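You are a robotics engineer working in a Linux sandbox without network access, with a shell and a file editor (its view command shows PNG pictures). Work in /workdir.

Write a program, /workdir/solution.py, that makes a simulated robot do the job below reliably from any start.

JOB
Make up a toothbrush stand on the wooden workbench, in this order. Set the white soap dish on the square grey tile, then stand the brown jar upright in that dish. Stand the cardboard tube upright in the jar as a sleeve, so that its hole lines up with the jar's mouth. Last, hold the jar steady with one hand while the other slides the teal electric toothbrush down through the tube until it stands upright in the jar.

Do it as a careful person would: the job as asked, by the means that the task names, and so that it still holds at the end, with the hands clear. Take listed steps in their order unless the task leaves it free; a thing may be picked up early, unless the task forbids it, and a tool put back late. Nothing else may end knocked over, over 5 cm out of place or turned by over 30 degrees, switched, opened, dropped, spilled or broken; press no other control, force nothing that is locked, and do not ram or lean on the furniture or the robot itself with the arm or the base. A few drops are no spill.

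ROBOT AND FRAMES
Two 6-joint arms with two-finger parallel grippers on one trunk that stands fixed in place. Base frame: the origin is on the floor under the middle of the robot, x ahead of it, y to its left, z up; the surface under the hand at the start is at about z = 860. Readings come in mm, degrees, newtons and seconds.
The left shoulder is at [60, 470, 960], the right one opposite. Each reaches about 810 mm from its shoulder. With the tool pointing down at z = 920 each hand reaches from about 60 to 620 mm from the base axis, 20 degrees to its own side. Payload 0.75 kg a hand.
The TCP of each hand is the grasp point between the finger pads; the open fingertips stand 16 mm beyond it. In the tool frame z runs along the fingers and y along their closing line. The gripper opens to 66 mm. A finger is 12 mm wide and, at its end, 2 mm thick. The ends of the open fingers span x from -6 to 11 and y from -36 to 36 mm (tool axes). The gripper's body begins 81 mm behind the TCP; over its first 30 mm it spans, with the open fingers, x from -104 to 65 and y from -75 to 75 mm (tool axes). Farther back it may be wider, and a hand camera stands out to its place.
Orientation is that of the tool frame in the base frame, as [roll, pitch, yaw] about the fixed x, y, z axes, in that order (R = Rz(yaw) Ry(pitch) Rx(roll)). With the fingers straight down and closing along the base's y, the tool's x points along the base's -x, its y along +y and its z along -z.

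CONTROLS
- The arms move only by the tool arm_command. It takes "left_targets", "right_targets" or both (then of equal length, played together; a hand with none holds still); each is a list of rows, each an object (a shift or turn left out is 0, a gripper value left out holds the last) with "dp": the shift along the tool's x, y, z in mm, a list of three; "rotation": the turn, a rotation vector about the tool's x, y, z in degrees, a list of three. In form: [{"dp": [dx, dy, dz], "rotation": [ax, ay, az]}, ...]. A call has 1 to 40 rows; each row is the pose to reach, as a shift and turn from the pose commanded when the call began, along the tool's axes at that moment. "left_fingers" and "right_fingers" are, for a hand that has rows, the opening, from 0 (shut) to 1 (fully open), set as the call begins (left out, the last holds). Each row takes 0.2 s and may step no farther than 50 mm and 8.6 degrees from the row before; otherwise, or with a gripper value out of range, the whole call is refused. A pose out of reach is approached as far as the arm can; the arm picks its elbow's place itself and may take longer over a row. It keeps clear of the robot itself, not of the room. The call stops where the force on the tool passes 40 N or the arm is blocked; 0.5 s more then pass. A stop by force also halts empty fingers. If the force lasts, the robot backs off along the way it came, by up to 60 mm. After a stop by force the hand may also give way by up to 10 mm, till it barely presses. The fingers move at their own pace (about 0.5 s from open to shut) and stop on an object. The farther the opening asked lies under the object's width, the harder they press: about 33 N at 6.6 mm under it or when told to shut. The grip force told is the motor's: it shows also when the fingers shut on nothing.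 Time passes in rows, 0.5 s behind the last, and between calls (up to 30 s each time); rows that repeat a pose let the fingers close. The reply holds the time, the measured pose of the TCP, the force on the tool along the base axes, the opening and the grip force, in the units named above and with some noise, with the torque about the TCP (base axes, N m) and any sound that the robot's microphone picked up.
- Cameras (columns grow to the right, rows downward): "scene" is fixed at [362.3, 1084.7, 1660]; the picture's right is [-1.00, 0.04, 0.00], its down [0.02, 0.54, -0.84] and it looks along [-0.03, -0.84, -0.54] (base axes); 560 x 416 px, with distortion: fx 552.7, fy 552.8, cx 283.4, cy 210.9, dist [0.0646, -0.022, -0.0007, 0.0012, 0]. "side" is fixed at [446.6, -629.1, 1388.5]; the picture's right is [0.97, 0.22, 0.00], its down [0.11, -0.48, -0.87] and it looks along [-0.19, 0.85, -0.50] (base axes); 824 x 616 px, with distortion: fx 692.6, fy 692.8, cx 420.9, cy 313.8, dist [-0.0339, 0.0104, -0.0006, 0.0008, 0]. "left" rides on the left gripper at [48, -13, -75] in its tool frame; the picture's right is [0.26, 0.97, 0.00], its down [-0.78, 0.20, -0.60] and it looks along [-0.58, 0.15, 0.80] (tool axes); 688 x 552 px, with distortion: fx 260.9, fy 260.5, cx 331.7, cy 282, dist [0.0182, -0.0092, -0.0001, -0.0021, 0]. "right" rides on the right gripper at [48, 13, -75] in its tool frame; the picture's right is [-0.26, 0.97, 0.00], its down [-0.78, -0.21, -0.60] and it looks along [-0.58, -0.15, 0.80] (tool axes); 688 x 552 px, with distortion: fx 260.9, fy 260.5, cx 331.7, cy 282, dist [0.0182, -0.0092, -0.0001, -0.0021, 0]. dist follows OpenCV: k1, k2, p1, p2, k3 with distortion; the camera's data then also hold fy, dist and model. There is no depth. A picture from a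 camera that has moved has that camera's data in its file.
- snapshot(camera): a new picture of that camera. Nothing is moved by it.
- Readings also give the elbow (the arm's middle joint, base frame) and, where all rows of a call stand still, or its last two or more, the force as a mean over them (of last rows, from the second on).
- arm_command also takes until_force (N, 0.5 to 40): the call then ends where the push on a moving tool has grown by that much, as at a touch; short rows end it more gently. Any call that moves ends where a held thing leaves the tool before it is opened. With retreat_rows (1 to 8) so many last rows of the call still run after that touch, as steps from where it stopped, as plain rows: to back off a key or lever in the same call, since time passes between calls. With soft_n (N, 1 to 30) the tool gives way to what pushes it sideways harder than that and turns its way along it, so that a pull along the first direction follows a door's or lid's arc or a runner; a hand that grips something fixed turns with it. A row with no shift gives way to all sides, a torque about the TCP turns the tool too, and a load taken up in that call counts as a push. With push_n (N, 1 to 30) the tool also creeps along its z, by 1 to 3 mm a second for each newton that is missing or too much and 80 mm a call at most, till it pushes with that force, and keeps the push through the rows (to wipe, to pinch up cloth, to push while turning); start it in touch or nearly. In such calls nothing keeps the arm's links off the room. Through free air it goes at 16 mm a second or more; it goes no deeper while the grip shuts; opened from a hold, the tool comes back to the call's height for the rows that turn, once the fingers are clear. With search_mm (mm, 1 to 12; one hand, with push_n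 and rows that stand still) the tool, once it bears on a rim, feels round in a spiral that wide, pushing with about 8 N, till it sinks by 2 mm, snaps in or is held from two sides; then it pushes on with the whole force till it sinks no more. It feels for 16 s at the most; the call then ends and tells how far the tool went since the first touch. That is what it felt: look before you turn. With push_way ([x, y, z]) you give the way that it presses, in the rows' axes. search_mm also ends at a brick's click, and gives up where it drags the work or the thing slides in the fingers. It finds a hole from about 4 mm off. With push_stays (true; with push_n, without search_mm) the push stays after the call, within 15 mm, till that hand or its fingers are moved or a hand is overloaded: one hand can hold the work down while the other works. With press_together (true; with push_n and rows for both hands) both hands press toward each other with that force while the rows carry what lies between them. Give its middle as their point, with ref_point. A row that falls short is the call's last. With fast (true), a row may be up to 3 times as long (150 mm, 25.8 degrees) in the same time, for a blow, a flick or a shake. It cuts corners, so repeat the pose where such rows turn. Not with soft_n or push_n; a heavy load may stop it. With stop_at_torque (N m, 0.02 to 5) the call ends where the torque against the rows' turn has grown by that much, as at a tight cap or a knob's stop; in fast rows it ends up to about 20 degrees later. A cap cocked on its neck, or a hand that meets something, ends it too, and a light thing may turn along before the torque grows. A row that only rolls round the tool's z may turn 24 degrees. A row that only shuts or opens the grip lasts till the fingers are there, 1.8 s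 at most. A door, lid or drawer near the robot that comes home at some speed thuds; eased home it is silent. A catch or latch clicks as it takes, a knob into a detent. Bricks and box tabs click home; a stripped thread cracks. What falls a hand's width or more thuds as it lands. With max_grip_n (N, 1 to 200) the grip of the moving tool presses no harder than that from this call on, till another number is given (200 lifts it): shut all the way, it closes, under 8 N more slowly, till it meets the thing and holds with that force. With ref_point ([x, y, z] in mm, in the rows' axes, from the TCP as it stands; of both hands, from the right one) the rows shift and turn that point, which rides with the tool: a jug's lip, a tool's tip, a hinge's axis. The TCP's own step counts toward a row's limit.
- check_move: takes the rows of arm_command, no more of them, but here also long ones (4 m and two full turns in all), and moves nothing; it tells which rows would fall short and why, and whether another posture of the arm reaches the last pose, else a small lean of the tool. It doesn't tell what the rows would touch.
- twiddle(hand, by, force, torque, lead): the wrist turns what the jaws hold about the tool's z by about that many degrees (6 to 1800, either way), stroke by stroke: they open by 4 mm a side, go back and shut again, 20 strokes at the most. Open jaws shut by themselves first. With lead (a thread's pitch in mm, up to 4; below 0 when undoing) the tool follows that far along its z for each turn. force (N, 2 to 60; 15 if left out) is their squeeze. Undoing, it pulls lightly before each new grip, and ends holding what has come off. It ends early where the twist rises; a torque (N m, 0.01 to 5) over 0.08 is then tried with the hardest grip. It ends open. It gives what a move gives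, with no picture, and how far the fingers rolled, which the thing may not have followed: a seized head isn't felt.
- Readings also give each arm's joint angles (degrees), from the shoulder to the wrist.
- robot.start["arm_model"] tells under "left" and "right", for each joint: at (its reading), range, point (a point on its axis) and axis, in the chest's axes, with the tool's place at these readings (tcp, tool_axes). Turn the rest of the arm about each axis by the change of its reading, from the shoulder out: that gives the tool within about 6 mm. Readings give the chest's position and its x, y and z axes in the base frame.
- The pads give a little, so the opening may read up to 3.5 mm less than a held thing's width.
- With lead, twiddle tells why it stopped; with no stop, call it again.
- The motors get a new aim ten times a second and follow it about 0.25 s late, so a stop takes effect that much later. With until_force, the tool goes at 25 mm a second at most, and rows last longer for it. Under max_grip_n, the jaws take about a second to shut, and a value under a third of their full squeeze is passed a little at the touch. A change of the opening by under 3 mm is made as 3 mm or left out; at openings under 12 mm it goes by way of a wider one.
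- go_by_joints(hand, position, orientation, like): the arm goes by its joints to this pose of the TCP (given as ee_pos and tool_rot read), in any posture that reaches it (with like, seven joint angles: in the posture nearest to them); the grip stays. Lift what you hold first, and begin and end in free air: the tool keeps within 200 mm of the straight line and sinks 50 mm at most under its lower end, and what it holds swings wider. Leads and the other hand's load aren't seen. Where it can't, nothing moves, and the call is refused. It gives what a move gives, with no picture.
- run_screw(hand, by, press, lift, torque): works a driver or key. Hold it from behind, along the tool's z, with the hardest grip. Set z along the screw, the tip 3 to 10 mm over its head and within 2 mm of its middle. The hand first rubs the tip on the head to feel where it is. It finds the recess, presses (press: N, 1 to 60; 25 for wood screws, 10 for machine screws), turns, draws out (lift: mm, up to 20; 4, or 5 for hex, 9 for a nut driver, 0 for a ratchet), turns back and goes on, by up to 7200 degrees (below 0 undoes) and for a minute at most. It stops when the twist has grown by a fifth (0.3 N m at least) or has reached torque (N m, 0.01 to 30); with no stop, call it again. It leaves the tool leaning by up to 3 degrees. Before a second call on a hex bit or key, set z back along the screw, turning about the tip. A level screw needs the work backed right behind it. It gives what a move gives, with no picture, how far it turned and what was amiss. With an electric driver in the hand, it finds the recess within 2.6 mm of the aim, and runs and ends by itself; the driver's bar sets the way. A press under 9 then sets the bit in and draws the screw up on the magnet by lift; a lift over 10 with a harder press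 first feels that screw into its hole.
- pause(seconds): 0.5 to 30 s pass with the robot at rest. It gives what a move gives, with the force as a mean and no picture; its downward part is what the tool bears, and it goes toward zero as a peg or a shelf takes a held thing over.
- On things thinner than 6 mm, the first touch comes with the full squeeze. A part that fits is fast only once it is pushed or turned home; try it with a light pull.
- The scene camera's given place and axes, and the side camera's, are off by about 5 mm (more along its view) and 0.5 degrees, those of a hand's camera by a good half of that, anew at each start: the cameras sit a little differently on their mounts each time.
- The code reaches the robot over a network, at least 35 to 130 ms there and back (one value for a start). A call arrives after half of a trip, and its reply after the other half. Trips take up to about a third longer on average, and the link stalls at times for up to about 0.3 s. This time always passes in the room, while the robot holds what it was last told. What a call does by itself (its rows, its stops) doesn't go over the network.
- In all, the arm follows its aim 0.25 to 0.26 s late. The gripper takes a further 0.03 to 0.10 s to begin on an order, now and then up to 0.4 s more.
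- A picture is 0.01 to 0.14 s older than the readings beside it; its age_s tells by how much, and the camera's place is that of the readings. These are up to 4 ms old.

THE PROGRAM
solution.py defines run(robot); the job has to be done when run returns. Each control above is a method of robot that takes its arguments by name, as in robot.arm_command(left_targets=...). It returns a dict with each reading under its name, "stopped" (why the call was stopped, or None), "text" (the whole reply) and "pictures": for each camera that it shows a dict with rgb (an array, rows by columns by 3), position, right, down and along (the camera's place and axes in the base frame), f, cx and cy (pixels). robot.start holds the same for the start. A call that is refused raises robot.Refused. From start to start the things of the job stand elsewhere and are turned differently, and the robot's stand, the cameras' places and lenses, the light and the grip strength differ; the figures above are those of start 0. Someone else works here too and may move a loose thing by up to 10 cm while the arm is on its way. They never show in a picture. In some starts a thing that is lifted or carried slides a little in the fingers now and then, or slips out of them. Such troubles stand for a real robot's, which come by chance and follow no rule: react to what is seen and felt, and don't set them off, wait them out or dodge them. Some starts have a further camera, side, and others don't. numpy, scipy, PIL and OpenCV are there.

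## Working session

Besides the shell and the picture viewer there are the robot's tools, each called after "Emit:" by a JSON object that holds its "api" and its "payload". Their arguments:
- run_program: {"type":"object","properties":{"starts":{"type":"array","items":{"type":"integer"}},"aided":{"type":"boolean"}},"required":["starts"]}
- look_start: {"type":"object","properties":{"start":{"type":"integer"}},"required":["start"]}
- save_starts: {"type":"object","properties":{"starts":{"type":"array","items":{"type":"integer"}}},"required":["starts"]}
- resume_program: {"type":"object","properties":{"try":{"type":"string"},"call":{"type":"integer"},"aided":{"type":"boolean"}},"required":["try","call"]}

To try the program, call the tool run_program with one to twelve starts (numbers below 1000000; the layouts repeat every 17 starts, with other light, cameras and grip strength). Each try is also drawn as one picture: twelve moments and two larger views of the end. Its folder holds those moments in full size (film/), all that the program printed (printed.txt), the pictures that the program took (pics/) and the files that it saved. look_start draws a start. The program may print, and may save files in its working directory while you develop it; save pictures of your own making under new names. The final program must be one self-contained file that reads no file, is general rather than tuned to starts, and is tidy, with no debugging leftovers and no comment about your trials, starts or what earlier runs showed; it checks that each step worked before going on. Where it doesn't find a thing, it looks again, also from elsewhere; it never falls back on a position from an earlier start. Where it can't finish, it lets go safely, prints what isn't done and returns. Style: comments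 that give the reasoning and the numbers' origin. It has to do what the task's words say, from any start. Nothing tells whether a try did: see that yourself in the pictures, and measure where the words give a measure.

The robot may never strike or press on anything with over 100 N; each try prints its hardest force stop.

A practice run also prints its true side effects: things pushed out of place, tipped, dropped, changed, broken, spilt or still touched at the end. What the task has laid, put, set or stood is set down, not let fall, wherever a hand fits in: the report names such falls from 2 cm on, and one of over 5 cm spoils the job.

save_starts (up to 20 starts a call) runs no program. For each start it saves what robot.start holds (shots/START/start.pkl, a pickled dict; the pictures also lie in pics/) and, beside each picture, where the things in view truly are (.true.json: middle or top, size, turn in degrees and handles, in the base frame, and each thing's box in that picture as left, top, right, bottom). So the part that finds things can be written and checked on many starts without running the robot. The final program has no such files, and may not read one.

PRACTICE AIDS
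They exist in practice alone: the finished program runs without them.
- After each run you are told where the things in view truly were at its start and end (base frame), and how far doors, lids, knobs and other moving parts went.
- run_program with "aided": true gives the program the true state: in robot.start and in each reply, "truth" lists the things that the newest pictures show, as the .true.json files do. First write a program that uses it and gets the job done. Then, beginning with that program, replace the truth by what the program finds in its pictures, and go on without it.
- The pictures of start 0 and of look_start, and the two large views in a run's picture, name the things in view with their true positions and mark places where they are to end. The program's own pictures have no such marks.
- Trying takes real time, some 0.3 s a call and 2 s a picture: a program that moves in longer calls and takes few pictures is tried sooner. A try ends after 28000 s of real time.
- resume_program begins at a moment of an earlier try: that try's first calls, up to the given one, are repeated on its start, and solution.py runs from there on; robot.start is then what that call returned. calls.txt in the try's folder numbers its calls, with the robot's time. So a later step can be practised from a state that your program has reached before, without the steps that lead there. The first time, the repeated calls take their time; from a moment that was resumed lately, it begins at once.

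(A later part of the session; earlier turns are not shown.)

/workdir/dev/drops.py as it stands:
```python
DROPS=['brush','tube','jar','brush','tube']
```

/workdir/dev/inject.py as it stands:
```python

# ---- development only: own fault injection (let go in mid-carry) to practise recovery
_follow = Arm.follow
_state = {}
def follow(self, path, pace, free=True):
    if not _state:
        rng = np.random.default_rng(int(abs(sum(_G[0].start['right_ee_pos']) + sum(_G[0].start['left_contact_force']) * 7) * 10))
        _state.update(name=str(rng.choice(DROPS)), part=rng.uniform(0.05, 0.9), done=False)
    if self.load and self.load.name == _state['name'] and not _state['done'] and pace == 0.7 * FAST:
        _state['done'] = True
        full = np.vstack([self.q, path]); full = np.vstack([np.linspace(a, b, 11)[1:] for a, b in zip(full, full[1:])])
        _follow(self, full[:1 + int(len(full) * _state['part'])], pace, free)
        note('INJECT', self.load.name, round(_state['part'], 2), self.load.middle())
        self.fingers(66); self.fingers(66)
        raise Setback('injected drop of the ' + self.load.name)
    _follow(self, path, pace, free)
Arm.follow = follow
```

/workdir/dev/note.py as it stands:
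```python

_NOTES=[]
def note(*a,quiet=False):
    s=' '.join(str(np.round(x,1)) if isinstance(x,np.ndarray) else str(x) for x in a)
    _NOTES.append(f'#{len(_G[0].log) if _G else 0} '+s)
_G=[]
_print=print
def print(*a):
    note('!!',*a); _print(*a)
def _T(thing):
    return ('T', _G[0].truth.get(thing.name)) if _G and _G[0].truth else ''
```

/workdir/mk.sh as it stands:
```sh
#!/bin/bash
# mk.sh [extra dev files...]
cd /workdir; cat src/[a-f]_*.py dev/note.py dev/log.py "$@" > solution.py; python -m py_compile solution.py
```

```bash
cd /workdir && cat src/f_job.py
```

```text
# ---------------------------------------------------------------------------------- the job

STANDOFF = 70       # the hand stops this far back along its fingers for a last look
EMPTY = 1.0         # an opening under this holds nothing; the dish's wall reads 3 mm
PATIENCE = 10       # setbacks before giving up
# Slides (mm) and swings (degrees) from which a held thing's outline is fitted, likeliest first.
# They lie about one capture range of the fit apart.
SLIPS = sorted(itertools.product((0, 7, -8, 14, 22, 32, 44, 58, 72, 86, 100),
                                 (0, 10, -10, 22, -22, 36, -36, 52, -52)),
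               key=lambda slip: abs(slip[0]) + 1.5 * abs(slip[1]))
TIP_CORNERS = np.array([(-2.0, 0, 16), (9, 0, 17)])


def round_grips(height, short, tilts, rolls=(0, 180)):
    """Tool poses, in a round thing's frame, whose pads cross its axis at this height.  The TCP
    stays `short` of the axis; the pads' middle line lies at x = 3 in the tool."""
    heading, tilt, roll = combinations(range(0, 360, 10), tilts, rolls)
    return shift(0, 0, height) @ attitude(heading, tilt, roll) @ shift(-3, 0, -short)


def wall_grips(dish):
    """The dish is wider than the fingers open, so they pinch the middle of a wall, which
    flares by 15 degrees; tilting along the wall lengthens the reach."""
    wall, heading, tilt, roll = combinations(range(4), (0, 180), (0, 15, 30, 40, 50), (0, 180))
    return (turn(Z, 90 * wall) @ shift(0, dish.core[1 - wall % 2] + 13, 14) @ turn(X, -15)
            @ attitude(heading, tilt, roll) @ shift(-3, 0, -11))


class Step:
    """Standing a thing on the floor of `seat`, lined up with `guide`, whose rim it has to pass.

    grips, opening, force: how it is taken; widths: the openings that mean a good grip;
    tolerance: how far it may stand from the guide's middle; liking: a cost for each grip.
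    """

    def __init__(self, thing, seat, guide, grips, opening, force, widths, tolerance, liking):
        self.thing, self.seat, self.guide, self.grips = thing, seat, guide, grips
        self.opening, self.force, self.widths = opening, force, widths
        self.tolerance, self.liking = tolerance, liking(grips)

    def __str__(self):
        return f"the {self.thing.name} {'in' if self.depth() > 1 else 'on'} the {self.guide.name}"

    def goal(self):
        return shift(*self.guide.top()[:2], self.seat.pose[Z, 3] + self.seat.floor)

    def depth(self):
        """How far the thing's foot goes down past the guide's rim."""
        return self.guide.height - self.seat.floor * (self.guide is self.seat)

    def done(self):
        if self.thing.missing or self.guide.missing or self.seat.missing:
            return False
        miss = self.thing.pose[:3, 3] - self.goal()[:3, 3]
        return (norm(miss[:2]) < self.tolerance and abs(miss[Z]) < 5
                and lean(self.thing.pose) < 8)


def steepness(grips):
    """Angle between the fingers and the thing's downward axis."""
    return 180 - lean(grips)


class Job(Bench):
    def __init__(self, robot):
        super().__init__(robot)
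        tile, dish, jar, tube, brush = self.things
        self.steps = [
            # A long wall is nearer to the dish's weight than a short one.
            Step(dish, tile, tile, wall_grips(dish), 32, 25, (1, 8), 20,
                 lambda g: np.abs(g[:, X, 3]) / 40 + steepness(g) / 60),
            # The jar fits between the fingers only low down; 31 mm still clears the dish's rim.
            Step(jar, dish, dish, round_grips(31, 7, (40, 48, 55, 62, 68)), OPEN, 25, (56, 65), 16,
                 lambda g: np.abs(steepness(g) - 50) / 20),
            # Only the top 19 mm of the tube stay above the jar.  Card wants a light grip.
            Step(tube, jar, jar, round_grips(82, 9, range(35, 90, 10)), 62, 5, (33, 44), 8,
                 lambda g: np.abs(steepness(g) - 50) / 20),
            # The brush is held just above where the tube ends, the camera looking down it.
            Step(brush, jar, tube, round_grips(105, 7, (55, 62, 70, 80, 90)), 60, 25, (17, 30), 10,
                 lambda g: 3.0 * (g[:, Z, X] < 0) + 2.0 * (steepness(g) > 75))]
        self.origin = None      # where the thing in hand was taken from

    def step_of(self, thing):
        return next(step for step in self.steps if step.thing is thing)

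    def plan(self, step):
        """Choose the arm and the grip that serve best for both taking and setting down.
        Gives them and the arm's postures at the thing, over the goal and at the goal, or None
        if nothing serves."""
        thing, best = step.thing, (np.inf,)
        # Both ends of the tube are alike, so either may become its foot.
        poses = [thing.pose] + [thing.pose @ shift(0, 0, thing.height) @ turn(Y, 180)] * (
            thing is self.tube)
        for arm, pose in itertools.product(self.arms, poses):
            taking = pose @ step.grips
            # The fingers have to point down and to close about level.
            usable = (taking[:, Z, Z] < -0.3) & (np.abs(taking[:, Z, Y]) < (
                0.4 if lean(pose) < 45 else 0.08))
            cost = step.liking + np.where(usable, 0, np.inf)
            for approach in (taking, taking @ shift(0, 0, -STANDOFF), shift(0, 0, 25) @ taking):
                cost += self.strain(arm, approach, step.opening, (thing,), [PARKED])
            for k in np.argsort(cost)[:40]:
                if cost[k] >= best[0]:
                    break
                setting, extra = self.setting(arm, step, step.grips[k])
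                q = arm.joints(np.array([taking[k], shift(0, 0, step.depth() + 15) @ setting, setting]))
                total = cost[k] + extra + np.abs(q[1] - q[0])[3:].sum() / 300
                if total < best[0]:
                    best = total, arm, pose, step.grips[k], q
        if len(best) == 1:
            return None
        note("plan", thing.name, round(best[0], 1), best[1].name, int(steepness(best[3])), best[4][[0, 2]].round().astype(int).tolist())
        thing.pose = best[2]
        return best[1], best[3], best[4]

    def relay(self, step):
        """Where no one grip serves for both ends of a step, the thing is first stood on a free
        spot between the arms.  Gives the step that does so."""
        thing, interim = step.thing, copy.copy(step)
        interim.seat = interim.guide = spot = Thing("bench", (0, 0), [(0, 0)], [], [], floor=0)
        spots = combinations(range(280, 461, 45), range(-180, 271, 45), [BENCH]).T
        for point in sorted(spots, key=lambda point: norm(point[:2] - (370, 0))):
            if min(other.distance(point[None])[0] for other in self.known(thing)) > 80:
                spot.seen(shift(*point), [])
                present, thing.pose = thing.pose, spot.pose
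                onward, thing.pose = self.plan(step), present
                if onward and self.plan(interim):
                    return interim
        raise Setback(f"no grip on the {thing.name} is within reach")

    def setting(self, arm, step, grip):
        """The best tool pose for standing the thing at its goal, turned any way, and its cost."""
        poses = step.goal() @ turn(Z, np.arange(0, 360, 10)) @ grip
        touch = (step.thing, *self.things[:self.things.index(step.thing)])
        against = None if arm.load else [PARKED]    # by then the other arm will have made way
        cost = sum(self.strain(arm, way, np.mean(step.widths), touch, against) for way in
                   (poses, shift(0, 0, step.depth() + 20) @ poses, poses @ shift(0, 0, -STANDOFF)))
        if arm.load:
            cost += np.abs(arm.joints(poses) - arm.q)[:, 3:].sum(1) / 300
        other = self.other(arm)
        if step.guide is self.tube:
            # The other hand will come to the jar from about its own shoulder's side.
            eye = other.tool() @ other.mount if other.steadying else other.shoulder
            cost += end_on(eye[:3, 3] - step.goal()[:3, 3], poses)
        return poses[cost.argmin()], cost.min()

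    def grasp(self, arm, thing, grip, step, force):
        """Go to a thing, looking again on the way, and close the fingers on it."""
        planned = thing.pose

        def check(*cameras):
            self.review(self.look(arm, *cameras), thing)
            if norm(gap(thing.pose, planned)[:3]) > 12 or lean(inv(planned) @ thing.pose) > 12:
                raise Setback(f"the {thing.name} has been moved")
            # A round thing's turn about its axis means nothing, so the planned one is kept.
            if not thing.core.any():
                thing.pose = thing.pose @ turn(Z, -gap(inv(planned) @ thing.pose, np.eye(4))[5])

        # The first halt is clear of wherever the thing may have been moved since the last look.
        halts = np.array([shift(0, 0, up) @ planned @ grip @ shift(0, 0, -back)
                          for back, up in ((150, 0), (120, 50), (STANDOFF, 110))])
        cost = self.strain(arm, halts) + (0, 0.5, 1)
        if np.isfinite(cost.min()):
            self.travel(arm, arm.joints(halts[cost.argmin()]))
            check(*self.fixed)
        self.travel(arm, arm.joints(planned @ grip @ shift(0, 0, -STANDOFF)))
        if abs(arm.width - step.opening) > 3:
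            arm.fingers(step.opening)
        check(self.other(arm), *self.fixed)
        arm.settle(thing.pose @ grip @ shift(0, 0, -27), 0.7)
        check()
        goal = thing.pose @ grip
        arm.move(goal, 3)
        if norm(gap(goal, arm.tool())[:3]) > 1.5:
            arm.move(goal, 3, free=False)
        note("at", thing.name, gap(arm.tool(), goal)[:3], thing.middle(), _T(thing))
        arm.fingers(0, force)
        thing.views = []        # the fingers have drawn it to their middle
        if not step.widths[0] < arm.width < step.widths[1]:
            raise Setback(f"the fingers closed to {arm.width} mm, not on the {thing.name}")

    def fetch(self, arm, step, grip):
        """Take the step's thing and lift it a little."""
        self.grasp(arm, step.thing, grip, step, step.force)
        self.origin = step.thing.pose
        arm.load, arm.grip = step.thing, inv(grip)
        arm.move(shift(0, 0, 20) @ arm.tool(), SLOW)
        self.inspect_load(arm)
        # The fingers have only 12 to 17 mm of the dish or the tube.  After a slide of half that,
        # a new grip here is better than a fall on the way.
        if norm((arm.grip @ grip)[:3, 3]) > 7:
            self.put_back(arm)
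            raise Setback(f"the {step.thing.name} has slid in the fingers")

    def inspect_load(self, arm):
        """Measure how the thing lies in the fingers, where it may have slid down or swung.
        Returns the views taken."""
        thing, tool = arm.load, arm.tool()
        if arm.width < EMPTY:
            raise Setback(f"the {thing.name} has slipped out of the fingers")
        views, pads = self.look(arm, self.other(arm), *self.fixed), tool @ shift(3, 0, 8)
        others, best = self.known(thing), (-np.inf, 0, None)
        for k, (slide, swing) in enumerate(slip for slip in SLIPS if slip[0] < thing.height / 2):
            start = shift(0, 0, -slide) @ pads @ turn(Y, swing) @ inv(pads) @ tool @ arm.grip
            pose = thing.fit(views, start, HELD, others, pads[:3, 3])[1]
            # Edges found beyond the 30 % that chance gives: a fit gains nothing by hiding part
            # of its outline.  A likelier start is given up only for a clearly better fit.
            share, in_sight = thing.support(views, pose, others)
            evidence = (share - 0.3) * in_sight
            if evidence > 1.08 * best[0]:
                best = evidence, share, pose
            if best[1] > 0.8 or (k > 4 and best[1] > SURE):
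                break
        _, share, pose = best
        note("load", thing.name, arm.width, round(share, 2), gap(pose, tool @ arm.grip), thing.middle(pose), _T(thing))
        if share < 0.35:
            raise Setback(f"the {thing.name} can't be made out in the fingers")
        thing.pose, arm.grip = pose, inv(tool) @ pose
        return views

    def line_up(self, arm, step):
        """Bring the thing upright over its goal, 10 mm above the rim, correcting by sight."""
        thing = step.thing
        for _ in range(6):
            seated, cost = self.setting(arm, step, inv(arm.grip))
            if not np.isfinite(cost):
                raise Setback(f"the {thing.name} can't be brought to the {step.guide.name}")
            hover = shift(0, 0, step.depth() + 10) @ seated
            if norm(gap(hover, arm.tool())[:3]) > 15:
                self.travel(arm, arm.joints(shift(0, 0, 10) @ hover))
            arm.settle(hover)
            self.review(self.inspect_load(arm), step.guide)
            miss = thing.pose[:3, 3] - step.goal()[:3, 3]
            note("miss", miss[:2], round(lean(thing.pose), 1), step.guide.middle(), _T(step.guide))
            if norm(miss[:2]) < 2.5 and lean(thing.pose) < 2.5:
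                return
        raise Setback(f"the {thing.name} doesn't line up with the {step.guide.name}")

    def lower(self, arm, step):
        """Slide the lined-up thing down onto its seat and let go.  The joints are so soft
        (0.6 N for each mm) that a catch shows as a stalled hand long before it does harm."""
        thing, depth = step.thing, step.depth()
        place = step.goal() @ turn(Z, np.degrees(np.arctan2(thing.pose[Y, X], thing.pose[X, X])))

        def sink(height, pace):
            goal = shift(0, 0, height) @ place @ inv(arm.grip)
            arm.move(goal, pace, free=False)
            note("down", thing.name, round(height, 1), gap(arm.tool(), goal)[:3], arm.width)
            stall = gap(arm.tool(), goal)[Z]
            if stall > 5 and height + stall > 14:
                raise Setback(f"the {thing.name} catches in the {step.guide.name}")

        arm.settle(shift(0, 0, depth + 6) @ place @ inv(arm.grip), 0.8)
        if depth > 40:
            sink(depth - 14, 3)
            self.inspect_load(arm)
            if thing.pose[Z, 3] - place[Z, 3] > depth - 6 or lean(thing.pose) > 5:
                raise Setback(f"the {thing.name} catches on the rim of the {step.guide.name}")
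            sink(depth / 2, SLOW)
        # 1 mm beyond the seat makes a light touch, unless the fingers would meet the rim first.
        spare = carry(inv(arm.grip), TIP_CORNERS)[:, Z].min() - depth
        stop = max(-1.0, 2.5 - spare)
        if stop > 15:
            raise Setback(f"the {thing.name} sits too high in the fingers")
        sink(stop + 7, SLOW)
        sink(stop, 2)
        self.release(arm)
        thing.pose = place

    def release(self, arm):
        """Stop pressing, open the fingers and draw them back."""
        opening = self.step_of(arm.load).opening if arm.load else OPEN if arm.width > 15 else 32
        arm.move(arm.tool(), free=False)
        arm.fingers(opening)
        # An order within 3 mm of the present opening may be left out, and the jar's belly is
        # that near to the widest.  A full squeeze lengthens the way by 0.7 mm; failing that,
        # the fingers slide with a light grip down to where the jar is slimmer.
        for slide in (0, 22, 28):
            if arm.squeezing and slide:
                arm.fingers(0, 2)
                arm.move(shift(0, 0, -slide) @ arm.tool(), 2, free=False)
                arm.move(arm.tool(), free=False)
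            if arm.squeezing:
                arm.fingers(0)
                arm.fingers(opening)
        if arm.squeezing:
            raise Setback(f"the {arm.name} fingers don't open")
        at_jar = arm.steadying or arm.load is self.jar
        arm.load, arm.steadying = None, False
        clear = arm.tool() @ shift(0, 0, -STANDOFF)
        if at_jar:      # level at first, since the jar widens upwards and would be dragged along
            arm.move(shift(*-14 * unit(arm.tool()[:3, Z] * (1, 1, 0))) @ arm.tool(), 2, free=False)
        arm.move(clear, 6)

    def inspect(self, *things):
        """Measure how things stand that have just been set down or held."""
        views = self.look(*self.arms, *self.fixed)
        for thing in things:
            expected, others = thing.pose, self.known(thing)
            share, pose = thing.fit(views, expected, LEANING, others)
            note("stands", thing.name, round(share, 2), gap(pose, expected), thing.middle(pose), _T(thing))
            if share < 0.4:
                thing.missing = True
                continue
            if lean(pose) < 3 and abs(pose[Z, 3] - expected[Z, 3]) < 3:
                # It stands flat on its seat, which is known better than the pictures tell it.
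                flat = shift(*(thing.middle(pose) - thing.middle(expected)) * (1, 1, 0)) @ expected
                pose = thing.fit(views, flat, NUDGED, others)[1]
            thing.seen(pose, views)

    def steady(self, arm, step):
        """Hold the jar where it stands.  The hand comes in low and flat, with its camera
        beneath, which leaves the space over the tube to the brush."""
        other = self.other(arm)
        seated = shift(0, 0, -step.depth() - 10) @ other.tool()
        against = [other.q, *other.joints(np.array([seated, seated @ shift(0, 0, -STANDOFF)]))]
        grips = round_grips(30, 9, (53, 58, 63, 68), (0,))
        poses = self.jar.pose @ grips
        cost = end_on(poses[:, :3, Z], seated) / 2 + sum(
            self.strain(arm, poses @ shift(0, 0, -back), OPEN, (self.jar, self.tube, self.dish),
                        against) for back in (0, STANDOFF))
        if not np.isfinite(cost.min()):
            raise Setback("the jar can't be reached to steady it")
        note("steady", round(cost.min(), 1), int(steepness(grips[cost.argmin()])), arm.joints(poses[cost.argmin()]), round(end_on(poses[cost.argmin(), :3, Z], seated), 1))
        self.grasp(arm, self.jar, grips[cost.argmin()], self.step_of(self.jar), 12)
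        arm.steadying, self.tube.views = True, []

    def perform(self, step):
        """Carry out a step, or what is left of it if the thing is still in hand."""
        arm = next((arm for arm in self.arms if arm.load), None)
        if not arm:
            if not self.plan(step):
                step = self.relay(step)
            arm, grip, postures = self.plan(step)
            self.watch(self.other(arm), step.guide.top(), postures)
            self.fetch(arm, step, grip)
        other = self.other(arm)
        self.line_up(arm, step)
        if step.guide is self.tube and not other.steadying:
            self.steady(other, step)
            self.line_up(arm, step)
        self.lower(arm, step)
        if other.steadying:
            self.release(other)
            self.inspect(self.jar, self.tube, self.brush)
        else:
            self.inspect(step.thing)
        for arm in self.arms:
            self.travel(arm, PARKED)
        self.review(self.look(*self.arms, *self.fixed))
        if not step.done():
            raise Setback(f"{step} doesn't look right")

    def put_back(self, arm):
        """Return the thing in hand to where it was taken from.  It is lowered until the hand
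        stalls, in case it hangs lower than is thought."""
        thing, place = arm.load, self.origin @ inv(arm.grip)
        if norm(gap(place, arm.tool())[:2]) > 25:
            height = max(20, gap(arm.tool(), place)[Z])
            self.travel(arm, arm.joints(shift(0, 0, height) @ place))
        for height in np.r_[np.arange(gap(arm.tool(), place)[Z] - 12, 4, -12), 0]:
            arm.move(shift(0, 0, height) @ place, 3, free=False)
            if gap(arm.tool(), place)[Z] > height + 6:
                break
        self.release(arm)
        thing.pose, thing.place, thing.missing = self.origin, thing.middle(self.origin), True

    def recover(self, keep):
        """After a setback, get the hands into free air.  A thing that is still held is lifted
        clear; it is kept for another go, or else put back to be gripped anew."""
        for arm in filter(lambda arm: arm.load, self.arms):
            thing, step = arm.load, self.step_of(arm.load)
            arm.fingers(0, step.force)      # a stop may have halted fingers that are now empty
            if arm.width < EMPTY:
                thing.place, thing.pose, thing.missing, arm.load = thing.middle(), None, True, None
                arm.move(shift(0, 0, 40) @ arm.tool(), 8)
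                continue
            try:
                self.inspect_load(arm)
            except Setback:
                keep = False
            if step.guide.distance(thing.pose[None, :3, 3])[0] < 12:
                rise = step.guide.top()[Z] + 15 - thing.pose[Z, 3]
                arm.move(shift(0, 0, rise) @ arm.tool(), SLOW)
            if not keep:
                self.put_back(arm)
        for arm in self.arms:
            if arm.steadying and not self.other(arm).load or (
                    arm.idle() and self.clearance(arm, arm.q) < 15):
                self.release(arm)

    def work(self):
        """Do the first step that isn't done, until there is none."""
        troubled, setbacks = False, 0
        while setbacks < PATIENCE:
            try:
                if not self.calibration:
                    self.survey()
                if troubled:
                    self.recover(keep=setbacks % 3 > 0)
                troubled = False
                for thing in self.things:
                    if thing.missing:
                        self.find(thing)
                held = [self.step_of(arm.load) for arm in self.arms if arm.load]
                step = next(iter(held + [step for step in self.steps if not step.done()]), None)
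                if step is None:
                    return
                self.perform(step)
            except Setback as setback:
                print("Setback:", setback)
                troubled, setbacks = True, setbacks + 1


def run(robot):
    job = Job(robot)
    try:
        job.work()
    except robot.Refused as refusal:
        print("A call was refused:", refusal)
    try:
        job.recover(keep=False)
    except (Setback, robot.Refused) as trouble:
        print("The hands could not be cleared:", trouble)
    undone = [step.thing.name for step in job.steps if not step.done()]
    print("Not in place: " + ", ".join(undone) if undone else "The toothbrush stand is made up.")
```

```bash
cd /workdir && ./mk.sh dev/drops.py dev/inject.py && wc -l solution.py
```

```text
1556 solution.py
```

Emit:
{"api": "run_program", "payload": {"starts": [63,64,66,67,68,69], "aided": true}}

```text
start 63: the program ran to its end; ended at 430 s after 300 calls; force stops 0; side effects: none; picture: runs/018_start63/film.png
truly, at the start (base frame, mm): soap dish middle [357.0, -177.0, 871.0], turned -22.0 degrees; spare floor tile middle [486.0, 56.0, 864.0], turned 81.0 degrees; refill jar middle [499.0, -230.0, 897.0], turned -38.0 degrees; cardboard roll core middle [425.0, 220.0, 880.0], turned 90.0 degrees; electric toothbrush middle [466.0, 359.0, 971.0], turned 108.0 degrees; soap blank middle [587.0, -125.0, 869.0], turned -126.0 degrees; soap end middle [621.0, 100.0, 865.0], turned -114.0 degrees; soap end middle [630.0, 40.0, 865.0], turned -64.0 degrees
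truly, at the end (base frame, mm): soap dish middle [486.0, 57.0, 879.0], turned -1.0 degrees; spare floor tile middle [486.0, 56.0, 864.0], turned 81.0 degrees; refill jar middle [486.0, 57.0, 909.0], turned 1.0 degrees; cardboard roll core middle [485.0, 57.0, 921.0], turned -96.0 degrees; electric toothbrush middle [486.0, 57.0, 987.0], turned 53.0 degrees; jaw of peg one middle [345.0, -585.0, 865.0], turned to -0.0 degrees (shut 0.0, open 16.0); spring clothes peg middle [351.0, -591.0, 865.0], turned -103.0 degrees; jaw of peg four middle [384.0, -585.0, 865.0], turned to -0.0 degrees (shut 0.0, open 16.0); spring clothes peg middle [391.0, -591.0, 865.0], turned -99.0 degrees; jaw of peg two middle [344.0, -686.0, 865.0], turned to -0.0 degrees (shut 0.0, open 16.0); spring clothes peg middle [351.0, -691.0, 865.0], turned -98.0 degrees; jaw of peg five middle [384.0, -686.0, 865.0], turned to -0.0 degrees (shut 0.0, open 16.0); candle cup middle [347.0, 730.0, 886.0], turned -90.0 degrees; spring clothes peg middle [391.0, -691.0, 865.0], turned -98.0 degrees; travel soap case lid middle [576.0, -430.0, 891.0], turned to -0.0 degrees (shut 0.0, open 100.0); travel soap case middle [577.0, -430.0, 874.0], turned -90.0 degrees
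truly, parts that move: jaw of peg one turns from 0 (shut) to 16 (open) degrees: -0 at the start, -0 to -0 on the way, -0 at the end; jaw of peg four turns from 0 (shut) to 16 (open) degrees: -0 at the start, -0 to -0 on the way, -0 at the end; jaw of peg two turns from 0 (shut) to 16 (open) degrees: -0 at the start, -0 to -0 on the way, -0 at the end; jaw of peg five turns from 0 (shut) to 16 (open) degrees: -0 at the start, -0 to -0 on the way, -0 at the end; travel soap case lid turns from 0 (shut) to 100 (open) degrees: -0 at the start, -0 to -0 on the way, -0 at the end; ultrasonic bath timer turns from 0 (shut) to 240 (open) degrees: 0 at the start, 0 to 0 on the way, 0 at the end; soap press lever turns from 0 (shut) to 62 (open) degrees: -0 at the start, -0 to -0 on the way, -0 at the end; soap press die slides from 0 (shut) to 28 (open) mm: 0 at the start, 0 to 0 on the way, 0 at the end
Setback: the dish has been moved
Setback: injected drop of the brush
The toothbrush stand is made up.

start 64: the program ran to its end; ended at 343 s after 216 calls; force stops 0; side effects: none; picture: runs/018_start64/film.png
truly, at the start (base frame, mm): soap dish middle [292.0, -163.0, 871.0], turned 93.0 degrees; spare floor tile middle [383.0, 27.0, 864.0], turned -48.0 degrees; refill jar middle [440.0, -126.0, 897.0], turned 89.0 degrees; cardboard roll core middle [375.0, 170.0, 880.0], turned 90.0 degrees; electric toothbrush middle [399.0, 288.0, 971.0], turned -7.0 degrees; soap blank middle [537.0, -175.0, 869.0], turned -126.0 degrees; soap end middle [571.0, 50.0, 865.0], turned -114.0 degrees; soap end middle [582.0, -70.0, 865.0], turned -69.0 degrees; scaled tap aerator middle [580.0, 200.0, 867.0], turned -90.0 degrees; soap end middle [580.0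, -10.0, 865.0], turned -64.0 degrees; soap blank middle [562.0, -285.0, 869.0], turned -103.0 degrees; tap aerator middle [589.0, 240.0, 867.0], turned -90.0 degrees; tap aerator middle [579.0, 280.0, 867.0], turned -90.0 degrees
truly, at the end (base frame, mm): soap dish middle [383.0, 26.0, 879.0], turned 110.0 degrees; spare floor tile middle [383.0, 27.0, 864.0], turned -48.0 degrees; refill jar middle [382.0, 28.0, 909.0], turned 111.0 degrees; cardboard roll core middle [382.0, 29.0, 921.0], turned -94.0 degrees; electric toothbrush middle [551.0, 86.0, 871.0], turned 1.0 degrees; jaw of peg one middle [294.0, -635.0, 865.0], turned to -0.0 degrees (shut 0.0, open 16.0); spring clothes peg middle [301.0, -641.0, 865.0], turned -103.0 degrees; jaw of peg four middle [334.0, -636.0, 865.0], turned to -0.0 degrees (shut 0.0, open 16.0); spring clothes peg middle [341.0, -641.0, 865.0], turned -99.0 degrees; candle cup middle [297.0, 680.0, 886.0], turned -90.0 degrees; travel soap case lid middle [525.0, -480.0, 891.0], turned to -0.0 degrees (shut 0.0, open 100.0); travel soap case middle [527.0, -480.0, 874.0], turned -90.0 degrees; soap blank middle [547.0, -370.0, 869.0], turned -62.0 degrees; measuring jug middle [417.0, 740.0, 932.0], turned -90.0 degrees; scaled shower rose middle [557.0, 380.0, 871.0], turned -90.0 degrees; jaw of peg two middle [294.0, -736.0, 865.0], turned to -0.0 degrees (shut 0.0, open 16.0)
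truly, parts that move: jaw of peg one turns from 0 (shut) to 16 (open) degrees: -0 at the start, -0 to -0 on the way, -0 at the end; jaw of peg four turns from 0 (shut) to 16 (open) degrees: -0 at the start, -0 to -0 on the way, -0 at the end; travel soap case lid turns from 0 (shut) to 100 (open) degrees: -0 at the start, -0 to -0 on the way, -0 at the end; jaw of peg two turns from 0 (shut) to 16 (open) degrees: -0 at the start, -0 to -0 on the way, -0 at the end; ultrasonic bath timer turns from 0 (shut) to 240 (open) degrees: 0 at the start, 0 to 0 on the way, 0 at the end; soap press lever turns from 0 (shut) to 62 (open) degrees: -0 at the start, -0 to -0 on the way, -0 at the end; soap press die slides from 0 (shut) to 28 (open) mm: 0 at the start, 0 to 0 on the way, 0 at the end; soap press tray slides from 0 (shut) to 85 (open) mm: 0 at the start, 0 to 0 on the way, 0 at the end
Setback: injected drop of the brush
Setback: the left arm can't reach
Setback: no grip on the brush is within reach
Setback: no grip on the brush is within reach
Setback: no grip on the brush is within reach
Setback: no grip on the brush is within reach
Setback: no grip on the brush is within reach
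Setback: no grip on the brush is within reach
Setback: no grip on the brush is within reach
Setback: no grip on the brush is within reach
Not in place: brush

start 66: the program ran to its end; ended at 439 s after 285 calls; force stops 0; side effects: none; picture: runs/018_start66/film.png
truly, at the start (base frame, mm): soap dish middle [311.0, -137.0, 871.0], turned -36.0 degrees; spare floor tile middle [395.0, 117.0, 864.0], turned 108.0 degrees; refill jar middle [436.0, -171.0, 897.0], turned -158.0 degrees; cardboard roll core middle [375.0, 270.0, 880.0], turned 90.0 degrees; electric toothbrush middle [373.0, 328.0, 971.0], turned 64.0 degrees; soap blank middle [537.0, -75.0, 869.0], turned -126.0 degrees; soap blank middle [562.0, -185.0, 869.0], turned -103.0 degrees; soap end middle [571.0, 150.0, 865.0], turned -114.0 degrees; soap end middle [580.0, 90.0, 865.0], turned -64.0 degrees; soap blank middle [547.0, -270.0, 869.0], turned -62.0 degrees; soap end middle [582.0, 30.0, 865.0], turned -69.0 degrees; travel soap case lid middle [525.0, -380.0, 891.0], turned to -0.0 degrees (shut 0.0, open 100.0); scaled tap aerator middle [580.0, 300.0, 867.0], turned -90.0 degrees
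truly, at the end (base frame, mm): soap dish middle [396.0, 117.0, 879.0], turned 11.0 degrees; spare floor tile middle [395.0, 117.0, 864.0], turned 108.0 degrees; refill jar middle [396.0, 117.0, 909.0], turned -40.0 degrees; cardboard roll core middle [396.0, 116.0, 921.0], turned -26.0 degrees; electric toothbrush middle [398.0, 114.0, 987.0], turned 26.0 degrees; jaw of peg one middle [294.0, -535.0, 865.0], turned to -0.0 degrees (shut 0.0, open 16.0); spring clothes peg middle [301.0, -541.0, 865.0], turned -103.0 degrees; jaw of peg four middle [334.0, -536.0, 865.0], turned to -0.0 degrees (shut 0.0, open 16.0); spring clothes peg middle [341.0, -541.0, 865.0], turned -99.0 degrees; jaw of peg two middle [294.0, -636.0, 865.0], turned to -0.0 degrees (shut 0.0, open 16.0); spring clothes peg middle [301.0, -641.0, 865.0], turned -98.0 degrees; jaw of peg five middle [334.0, -636.0, 865.0], turned to -0.0 degrees (shut 0.0, open 16.0); spring clothes peg middle [341.0, -641.0, 865.0], turned -98.0 degrees; travel soap case lid middle [525.0, -380.0, 891.0], turned to -0.0 degrees (shut 0.0, open 100.0); travel soap case middle [527.0, -380.0, 874.0], turned -90.0 degrees; scaled shower rose middle [557.0, 480.0, 871.0], turned -90.0 degrees
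truly, parts that move: travel soap case lid turns from 0 (shut) to 100 (open) degrees: -0 at the start, -0 to -0 on the way, -0 at the end; jaw of peg one turns from 0 (shut) to 16 (open) degrees: -0 at the start, -0 to -0 on the way, -0 at the end; jaw of peg four turns from 0 (shut) to 16 (open) degrees: -0 at the start, -0 to -0 on the way, -0 at the end; jaw of peg two turns from 0 (shut) to 16 (open) degrees: -0 at the start, -0 to -0 on the way, -0 at the end; jaw of peg five turns from 0 (shut) to 16 (open) degrees: -0 at the start, -0 to -0 on the way, -0 at the end; soap press lever turns from 0 (shut) to 62 (open) degrees: -0 at the start, -0 to -0 on the way, -0 at the end; soap press die slides from 0 (shut) to 28 (open) mm: 0 at the start, 0 to 0 on the way, 0 at the end; soap press tray slides from 0 (shut) to 85 (open) mm: 0 at the start, 0 to 0 on the way, 0 at the end
Setback: the jar is not where it was
Setback: injected drop of the jar
The toothbrush stand is made up.

start 67: the program ran to its end; ended at 420 s after 275 calls; force stops 0; side effects: none; picture: runs/018_start67/film.png
truly, at the start (base frame, mm): soap dish middle [384.0, -94.0, 871.0], turned 8.0 degrees; spare floor tile middle [404.0, 104.0, 864.0], turned -3.0 degrees; refill jar middle [501.0, -88.0, 897.0], turned -97.0 degrees; cardboard roll core middle [425.0, 270.0, 880.0], turned 90.0 degrees; electric toothbrush middle [525.0, 149.0, 971.0], turned -51.0 degrees; soap blank middle [587.0, -75.0, 869.0], turned -126.0 degrees; soap blank middle [612.0, -185.0, 869.0], turned -103.0 degrees; soap end middle [621.0, 150.0, 865.0], turned -114.0 degrees; soap end middle [630.0, 90.0, 865.0], turned -64.0 degrees; soap end middle [632.0, 30.0, 865.0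], turned -69.0 degrees; soap blank middle [597.0, -270.0, 869.0], turned -62.0 degrees
truly, at the end (base frame, mm): soap dish middle [406.0, 104.0, 879.0], turned 20.0 degrees; spare floor tile middle [404.0, 104.0, 864.0], turned -3.0 degrees; refill jar middle [409.0, 105.0, 909.0], turned -103.0 degrees; cardboard roll core middle [409.0, 105.0, 921.0], turned -95.0 degrees; electric toothbrush middle [411.0, 105.0, 987.0], turned -84.0 degrees; jaw of peg one middle [344.0, -535.0, 865.0], turned to -0.0 degrees (shut 0.0, open 16.0); spring clothes peg middle [351.0, -541.0, 865.0], turned -103.0 degrees; jaw of peg four middle [384.0, -536.0, 865.0], turned to -0.0 degrees (shut 0.0, open 16.0); spring clothes peg middle [391.0, -541.0, 865.0], turned -99.0 degrees; jaw of peg two middle [344.0, -636.0, 865.0], turned to -0.0 degrees (shut 0.0, open 16.0); spring clothes peg middle [351.0, -641.0, 865.0], turned -98.0 degrees; jaw of peg five middle [384.0, -636.0, 865.0], turned to -0.0 degrees (shut 0.0, open 16.0); spring clothes peg middle [391.0, -641.0, 865.0], turned -98.0 degrees; travel soap case lid middle [575.0, -380.0, 891.0], turned to -0.0 degrees (shut 0.0, open 100.0); jaw of peg three middle [343.0, -736.0, 865.0], turned to -0.0 degrees (shut 0.0, open 16.0); spring clothes peg middle [351.0, -741.0, 865.0], turned -90.0 degrees
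truly, parts that move: jaw of peg one turns from 0 (shut) to 16 (open) degrees: -0 at the start, -0 to -0 on the way, -0 at the end; jaw of peg four turns from 0 (shut) to 16 (open) degrees: -0 at the start, -0 to -0 on the way, -0 at the end; jaw of peg two turns from 0 (shut) to 16 (open) degrees: -0 at the start, -0 to -0 on the way, -0 at the end; jaw of peg five turns from 0 (shut) to 16 (open) degrees: -0 at the start, -0 to -0 on the way, -0 at the end; travel soap case lid turns from 0 (shut) to 100 (open) degrees: -0 at the start, -0 to -0 on the way, -0 at the end; jaw of peg three turns from 0 (shut) to 16 (open) degrees: -0 at the start, -0 to -0 on the way, -0 at the end; soap press lever turns from 0 (shut) to 62 (open) degrees: -0 at the start, -0 to -0 on the way, -0 at the end; soap press die slides from 0 (shut) to 28 (open) mm: 0 at the start, 0 to 0 on the way, 0 at the end
Setback: injected drop of the jar
The toothbrush stand is made up.

start 68: the program ran to its end; ended at 477 s after 316 calls; force stops 0; side effects: none; picture: runs/018_start68/film.png
truly, at the start (base frame, mm): soap dish middle [337.0, -115.0, 871.0], turned 115.0 degrees; spare floor tile middle [432.0, 163.0, 864.0], turned 61.0 degrees; refill jar middle [370.0, 4.0, 897.0], turned 7.0 degrees; cardboard roll core middle [375.0, 320.0, 880.0], turned 90.0 degrees; electric toothbrush middle [455.0, 355.0, 971.0], turned 161.0 degrees; soap blank middle [537.0, -25.0, 869.0], turned -126.0 degrees; soap end middle [571.0, 200.0, 865.0], turned -114.0 degrees; soap blank middle [562.0, -135.0, 869.0], turned -103.0 degrees; soap end middle [580.0, 140.0, 865.0], turned -64.0 degrees; soap blank middle [547.0, -220.0, 869.0], turned -62.0 degrees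; soap end middle [582.0, 80.0, 865.0], turned -69.0 degrees; scaled tap aerator middle [580.0, 350.0, 867.0], turned -90.0 degrees; travel soap case lid middle [525.0, -330.0, 891.0], turned to -0.0 degrees (shut 0.0, open 100.0); tap aerator middle [589.0, 390.0, 867.0], turned -90.0 degrees; tap aerator middle [579.0, 430.0, 867.0], turned -90.0 degrees; travel soap case middle [527.0, -330.0, 874.0], turned -90.0 degrees
truly, at the end (base frame, mm): soap dish middle [434.0, 163.0, 879.0], turned 159.0 degrees; spare floor tile middle [432.0, 163.0, 864.0], turned 61.0 degrees; refill jar middle [436.0, 162.0, 909.0], turned 28.0 degrees; cardboard roll core middle [439.0, 165.0, 921.0], turned 2.0 degrees; electric toothbrush middle [440.0, 166.0, 987.0], turned -14.0 degrees; jaw of peg one middle [294.0, -485.0, 865.0], turned to -0.0 degrees (shut 0.0, open 16.0); spring clothes peg middle [301.0, -491.0, 865.0], turned -103.0 degrees; jaw of peg four middle [334.0, -486.0, 865.0], turned to -0.0 degrees (shut 0.0, open 16.0); spring clothes peg middle [341.0, -491.0, 865.0], turned -99.0 degrees; jaw of peg two middle [294.0, -586.0, 865.0], turned to -0.0 degrees (shut 0.0, open 16.0); spring clothes peg middle [301.0, -591.0, 865.0], turned -98.0 degrees; jaw of peg five middle [334.0, -586.0, 865.0], turned to -0.0 degrees (shut 0.0, open 16.0); spring clothes peg middle [341.0, -591.0, 865.0], turned -98.0 degrees; jaw of peg three middle [293.0, -686.0, 865.0], turned to -0.0 degrees (shut 0.0, open 16.0); spring clothes peg middle [301.0, -691.0, 865.0], turned -90.0 degrees; jaw of peg six middle [333.0, -687.0, 865.0], turned to -0.0 degrees (shut 0.0, open 16.0)
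truly, parts that move: travel soap case lid turns from 0 (shut) to 100 (open) degrees: -0 at the start, -0 to -0 on the way, -0 at the end; jaw of peg one turns from 0 (shut) to 16 (open) degrees: -0 at the start, -0 to -0 on the way, -0 at the end; jaw of peg four turns from 0 (shut) to 16 (open) degrees: -0 at the start, -0 to -0 on the way, -0 at the end; jaw of peg two turns from 0 (shut) to 16 (open) degrees: -0 at the start, -0 to -0 on the way, -0 at the end; jaw of peg five turns from 0 (shut) to 16 (open) degrees: -0 at the start, -0 to -0 on the way, -0 at the end; jaw of peg three turns from 0 (shut) to 16 (open) degrees: -0 at the start, -0 to -0 on the way, -0 at the end; soap press lever turns from 0 (shut) to 62 (open) degrees: -0 at the start, -0 to -0 on the way, -0 at the end; soap press die slides from 0 (shut) to 28 (open) mm: 0 at the start, 0 to 0 on the way, 0 at the end
Setback: injected drop of the brush
The toothbrush stand is made up.

start 69: the program ran to its end; ended at 612 s after 336 calls; force stops 0; side effects: core on the floor; picture: runs/018_start69/film.png
truly, at the start (base frame, mm): soap dish middle [295.0, -144.0, 871.0], turned 93.0 degrees; spare floor tile middle [359.0, 98.0, 864.0], turned 112.0 degrees; refill jar middle [438.0, -160.0, 897.0], turned 115.0 degrees; cardboard roll core middle [375.0, 270.0, 880.0], turned 90.0 degrees; electric toothbrush middle [463.0, 334.0, 971.0], turned -165.0 degrees; soap end middle [571.0, 150.0, 865.0], turned -114.0 degrees; soap end middle [580.0, 90.0, 865.0], turned -64.0 degrees; soap blank middle [537.0, -75.0, 869.0], turned -126.0 degrees; soap end middle [582.0, 30.0, 865.0], turned -69.0 degrees; soap blank middle [562.0, -185.0, 869.0], turned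 -103.0 degrees; soap blank middle [547.0, -270.0, 869.0], turned -62.0 degrees; scaled tap aerator middle [580.0, 300.0, 867.0], turned -90.0 degrees; travel soap case lid middle [525.0, -380.0, 891.0], turned to -0.0 degrees (shut 0.0, open 100.0)
truly, at the end (base frame, mm): soap dish middle [359.0, 99.0, 879.0], turned 110.0 degrees; spare floor tile middle [359.0, 98.0, 864.0], turned 112.0 degrees; refill jar middle [360.0, 99.0, 909.0], turned 147.0 degrees; cardboard roll core middle [-84.0, 310.0, 21.0], turned 98.0 degrees; electric toothbrush middle [463.0, 334.0, 971.0], turned -165.0 degrees; jaw of peg one middle [294.0, -535.0, 865.0], turned to -0.0 degrees (shut 0.0, open 16.0); spring clothes peg middle [301.0, -541.0, 865.0], turned -103.0 degrees; jaw of peg four middle [334.0, -536.0, 865.0], turned to -0.0 degrees (shut 0.0, open 16.0); spring clothes peg middle [341.0, -541.0, 865.0], turned -99.0 degrees; jaw of peg two middle [294.0, -636.0, 865.0], turned to -0.0 degrees (shut 0.0, open 16.0); spring clothes peg middle [301.0, -641.0, 865.0], turned -98.0 degrees; jaw of peg five middle [334.0, -636.0, 865.0], turned to -0.0 degrees (shut 0.0, open 16.0); spring clothes peg middle [341.0, -641.0, 865.0], turned -98.0 degrees; travel soap case lid middle [525.0, -380.0, 891.0], turned to -0.0 degrees (shut 0.0, open 100.0); travel soap case middle [527.0, -380.0, 874.0], turned -90.0 degrees; scaled shower rose middle [557.0, 480.0, 871.0], turned -90.0 degrees
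truly, parts that move: travel soap case lid turns from 0 (shut) to 100 (open) degrees: -0 at the start, -0 to -0 on the way, -0 at the end; jaw of peg one turns from 0 (shut) to 16 (open) degrees: -0 at the start, -0 to -0 on the way, -0 at the end; jaw of peg four turns from 0 (shut) to 16 (open) degrees: -0 at the start, -0 to -0 on the way, -0 at the end; jaw of peg two turns from 0 (shut) to 16 (open) degrees: -0 at the start, -0 to -0 on the way, -0 at the end; jaw of peg five turns from 0 (shut) to 16 (open) degrees: -0 at the start, -0 to -0 on the way, -0 at the end; soap press lever turns from 0 (shut) to 62 (open) degrees: -0 at the start, -0 to -0 on the way, -0 at the end; soap press die slides from 0 (shut) to 28 (open) mm: 0 at the start, 0 to 0 on the way, 0 at the end; soap press tray slides from 0 (shut) to 85 (open) mm: 0 at the start, 0 to 0 on the way, 0 at the end
Setback: injected drop of the tube
Setback: the tube is nowhere to be seen
Setback: the tube is nowhere to be seen
Setback: the tube is nowhere to be seen
Setback: the tube is nowhere to be seen
Setback: the tube is nowhere to be seen
Setback: the tube is nowhere to be seen
Setback: the tube is nowhere to be seen
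Setback: the tube is nowhere to be seen
Setback: the tube is nowhere to be seen
Not in place: tube, brush
```

```bash
cd /workdir && python an.py runs/018* 2>&1 | cut -c1-220 | head -120
```

```text
== runs/018_start63 301 fmax 27
   42 MOVED dish [ 357. -177.  871.]->[ 401. -208.  871.] tilt 0 since 41
   46 review dish 0.07 0.1 57 [-0.7 -2.9]
   46 search dish [76.9 75.3 35.2 34.9] 0.77 [ 396.1 -205.2 870.5] 0 ('T', [401, -208, 871, 0])
   46 !! Setback: the dish has been moved
   230 INJECT brush 0.18 [ 455.5 363.4 1004. ]
   231 MOVED brush [453. 365. 972.]->[461. 362. 971.] tilt 1 since 230
   232 !! Setback: injected drop of the brush
   237 load brush 20.5 0.81 [ -1.5 1. -35.5 0.7 0.2 -0. ] [454.4 362.9 970.9] ('T', [464, 360, 971, 1])
   243 load brush 20.5 0.7 [-0. -5.5 -1.2 -2.2 0.2 -0. ] [ 477.4 60. 1086. ] ('T', [485, 57, 1087, 3])
== runs/018_start64 217 fmax 27
   208 INJECT brush 0.44 [ 401. 54.7 1096.2]
   210 !! Setback: injected drop of the brush
   211 !! Setback: the left arm can't reach
   217 search brush [66.8 56.9 21.2 20.4] 0.67 [552.7 84.7 871.5] 91 ('T', [551, 86, 871, 92])
   217 !! Setback: no grip on the brush is within reach
   217 !! Setback: no grip on the brush is within reach
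   217 !! Setback: no grip on the brush is within reach
   217 !! Setback: no grip on the brush is within reach
   217 !! Setback: no grip on the brush is within reach
   217 !! Setback: no grip on the brush is within reach
   217 !! Setback: no grip on the brush is within reach
   217 !! Setback: no grip on the brush is within reach
   217 !! Not in place: brush
== runs/018_start66 286 fmax 31
   83 MOVED jar [ 436. -171.  897.]->[ 366. -194.  898.] tilt 0 since 82
   84 MOVED jar [ 366. -194.  898.]->[ 364. -206.  898.] tilt 2 since 83
   85 MOVED jar [ 364. -206.  898.]->[ 361. -210.  901.] tilt 8 since 84
   88 review jar 0.11 0.17 319 [ 1.3 -4.4]
   88 search jar [50.4 30.1 29.6 26.5] 0.5 [ 370.6 -192.5 897.5] 0 ('T', [361, -210, 901, 8])
   88 !! Setback: the jar is not where it was
   89 MOVED jar [ 362. -210.  901.]->[ 358. -211.  897.] tilt 0 since 88
   94 search jar [88.5 79.7 13.8 12.1] 0.89 [ 360.9 -210.1 897.5] 0 ('T', [358, -211, 897, 0])
   118 INJECT jar 0.5 [373.7 70.7 972.4]
   120 !! Setback: injected drop of the jar
   125 load jar 59.5 0.49 [ 1. 2. -31.2 3.3 -2.5 0.2] [373.1 70.5 941. ] ('T', [371, 71, 927, 2])
   135 load jar 58.9 0.79 [ 1.1 -0.1 -13.8 -1.2 0.1 0.1] [401.6 120. 925.1] ('T', [398, 119, 925, 1])
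== runs/018_start67 276 fmax 32
   103 INJECT jar 0.08 [499.6 -87.4 920.8]
   105 !! Setback: injected drop of the jar
   110 load jar 61.9 0.77 [ -2. -6.1 -25.3 -1.5 -0.5 -0.4] [496.9 -91.9 897.7] ('T', [498, -94, 898, 0])
== runs/018_start68 317 fmax 32
   31 search tube [57.4 57.4 50.4 50.4] 0.57 [375.9 319.6 880.6] 90 ('T', [375, 320, 880, 90])
   56 travel left -1.8
   219 INJECT brush 0.84 [ 421.8 172. 1107.6]
   221 MOVED tube [435. 163. 921.]->[439. 165. 921.] tilt 180 since 220
   221 MOVED brush [ 383.  202. 1068.]->[332. 170. 971.] tilt 2 since 220
   221 !! Setback: injected drop of the brush
   229 search brush [77.2 72.2 22.8 21. ] 0.77 [328.9 167. 971. ] 0 ('T', [329, 169, 971, 0])
== runs/018_start69 337 fmax 31
   153 INJECT tube 0.55 [ 349.9 165.4 1002.8]
   154 MOVED tube [212. 357. 860.]->[213. 360. 861.] tilt 38 since 153
   155 !! Setback: injected drop of the tube
   163 search tube [33.4 33.4 32. 32. ] 0.33 [584.2 328.3 880.6] 90 ('T', [213, 361, 861, 38])
   169 MOVED tube [213. 363. 861.]->[-84. 310.  21.] tilt 90 since 168
   170 search tube [33.6 33.6 31.9 31.9] 0.34 [582. 410.4 880.6] 89 ('T', [-84, 310, 21, 90])
   177 search tube [25.2 25.2 22.6 22.6] 0.25 [396.7 155.2 888.5] 89 ('T', [-84, 310, 21, 90])
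   177 !! Setback: the tube is nowhere to be seen
   183 search tube [34.6 33.4 29.8 29.8] 0.35 [376.2 179.6 888.5] 90 ('T', [-84, 310, 21, 90])
   190 search tube [32.7 32.7 28.8 28.8] 0.33 [582.8 411.2 880.6] 90 ('T', [-84, 310, 21, 90])
   197 search tube [30.8 30.8 25.7 25.7] 0.31 [583.3 411.3 880.6] 90 ('T', [-84, 310, 21, 90])
   197 !! Setback: the tube is nowhere to be seen
   203 search tube [36.8 36.8 35.5 35.5] 0.37 [541.8 476.2 880.6] 89 ('T', [-84, 310, 21, 90])
   210 search tube [31.6 31.6 23.2 23.2] 0.32 [582.1 410.3 880.6] 89 ('T', [-84, 310, 21, 90])
   217 search tube [29.2 29.2 27.8 27.8] 0.29 [581.9 409.5 880.6] 90 ('T', [-84, 310, 21, 90])
   217 !! Setback: the tube is nowhere to be seen
   223 search tube [33. 33. 32. 32.] 0.33 [582.6 401. 880.6] 89 ('T', [-84, 310, 21, 90])
   230 search tube [29. 29. 26.4 26.4] 0.29 [582.7 410.8 880.6] 90 ('T', [-84, 310, 21, 90])
   237 search tube [30.5 30.5 27.5 27.5] 0.3 [582.4 410.7 880.6] 89 ('T', [-84, 310, 21, 90])
   237 !! Setback: the tube is nowhere to be seen
   243 search tube [32.5 32.5 31.5 31.5] 0.32 [377.1 180.2 888.5] 90 ('T', [-84, 310, 21, 90])
   250 search tube [32.6 32.6 28.7 28.7] 0.33 [582.9 409.9 880.6] 90 ('T', [-84, 310, 21, 90])
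   257 search tube [29.9 29.9 23.8 23.8] 0.3 [583.5 410.5 880.6] 90 ('T', [-84, 310, 21, 90])
   257 !! Setback: the tube is nowhere to be seen
   263 search tube [36.8 36.8 28.2 28.2] 0.37 [581.8 406.8 880.6] 89 ('T', [-84, 310, 21, 90])
   270 search tube [30.8 30.8 26.5 26.5] 0.31 [582.1 410. 880.6] 89 ('T', [-84, 310, 21, 90])
   277 search tube [28.8 28.8 26.1 26.1] 0.29 [582.3 410. 880.6] 89 ('T', [-84, 310, 21, 90])
   277 !! Setback: the tube is nowhere to be seen
   283 search tube [32.9 32.9 30.7 30.7] 0.33 [572.3 399.1 880.6] 90 ('T', [-84, 310, 21, 90])
   290 search tube [31.2 31.2 28.9 28.9] 0.31 [581.9 410.3 880.6] 90 ('T', [-84, 310, 21, 90])
   297 search tube [28. 28. 24.8 24.3] 0.28 [579.4 328.4 880.6] 89 ('T', [-84, 310, 21, 90])
   297 !! Setback: the tube is nowhere to be seen
   303 search tube [44.9 44.9 33.6 33.6] 0.45 [582.9 408.5 880.6] 89 ('T', [-84, 310, 21, 90])
   310 search tube [34.9 34.9 27.2 27.2] 0.35 [582.3 410.1 880.6] 90 ('T', [-84, 310, 21, 90])
   317 search tube [34.3 34.3 26.2 26.2] 0.34 [582.7 409.9 880.6] 90 ('T', [-84, 310, 21, 90])
   317 !! Setback: the tube is nowhere to be seen
   323 search tube [30.1 29.7 26.9 26.9] 0.3 [376.2 179.8 888.5] 90 ('T', [-84, 310, 21, 90])
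   330 search tube [29.4 29.4 26. 26. ] 0.29 [583.2 410.2 880.6] 90 ('T', [-84, 310, 21, 90])
   337 search tube [28.7 28.7 26.7 26.7] 0.29 [582.1 409.7 880.6] 90 ('T', [-84, 310, 21, 90])
   337 !! Setback: the tube is nowhere to be seen
   337 !! Not in place: tube, brush
```

```bash
cd /workdir && cat ed.py && grep -n 'note(' src/*.py | cut -c1-110 && echo ---- && awk 'length>100 && !/note\(/ {print FILENAME":"FNR": "length}' src/*.py; python -m pyflakes --version; python -m pycodestyle --version
```

```text
def sub(f,a,b,n=1):
    s=open(f).read(); assert s.count(a)==n,(f,a,s.count(a)); open(f,'w').write(s.replace(a,b))
def between(f,a,b,new):
    s=open(f).read(); i=s.index(a); j=s.index(b,i); open(f,'w').write(s[:i]+new+s[j:])
A,B,C,D,E,J=['src/'+n+'.py' for n in 'a_geometry b_arm c_views d_things e_bench f_job'.split()]
src/e_bench.py:120:        note("search", thing.name, np.array([f[0] for f in fits])[:4] * 100, round(score, 2
src/e_bench.py:152:            if thing in needed or share < .5: note("review", thing.name, round(before, 2), 
src/e_bench.py:227:        note("travel", arm.name, round(most, 1), quiet=True) if most < 0 else 0
src/e_bench.py:250:        note("watch", round(cost.min(), 1), q[cost.argmin()], quiet=True)
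src/f_job.py:113:        note("plan", thing.name, round(best[0], 1), best[1].name, int(steepness(best[3])), be
src/f_job.py:177:        note("at", thing.name, gap(arm.tool(), goal)[:3], thing.middle(), _T(thing))
src/f_job.py:216:        note("load", thing.name, arm.width, round(share, 2), gap(pose, tool @ arm.grip), thin
src/f_job.py:235:            note("miss", miss[:2], round(lean(thing.pose), 1), step.guide.middle(), _T(step.g
src/f_job.py:249:            note("down", thing.name, round(height, 1), gap(arm.tool(), goal)[:3], arm.width)
src/f_job.py:302:            note("stands", thing.name, round(share, 2), gap(pose, expected), thing.middle(pos
src/f_job.py:325:        note("steady", round(cost.min(), 1), int(steepness(grips[cost.argmin()])), arm.joints
----
src/b_arm.py:159: 101
src/d_things.py:54: 106
src/d_things.py:73: 102
src/d_things.py:111: 101
src/d_things.py:145: 104
src/f_job.py:107: 104
python3.13: No module named pyflakes
python3.13: No module named pycodestyle
```

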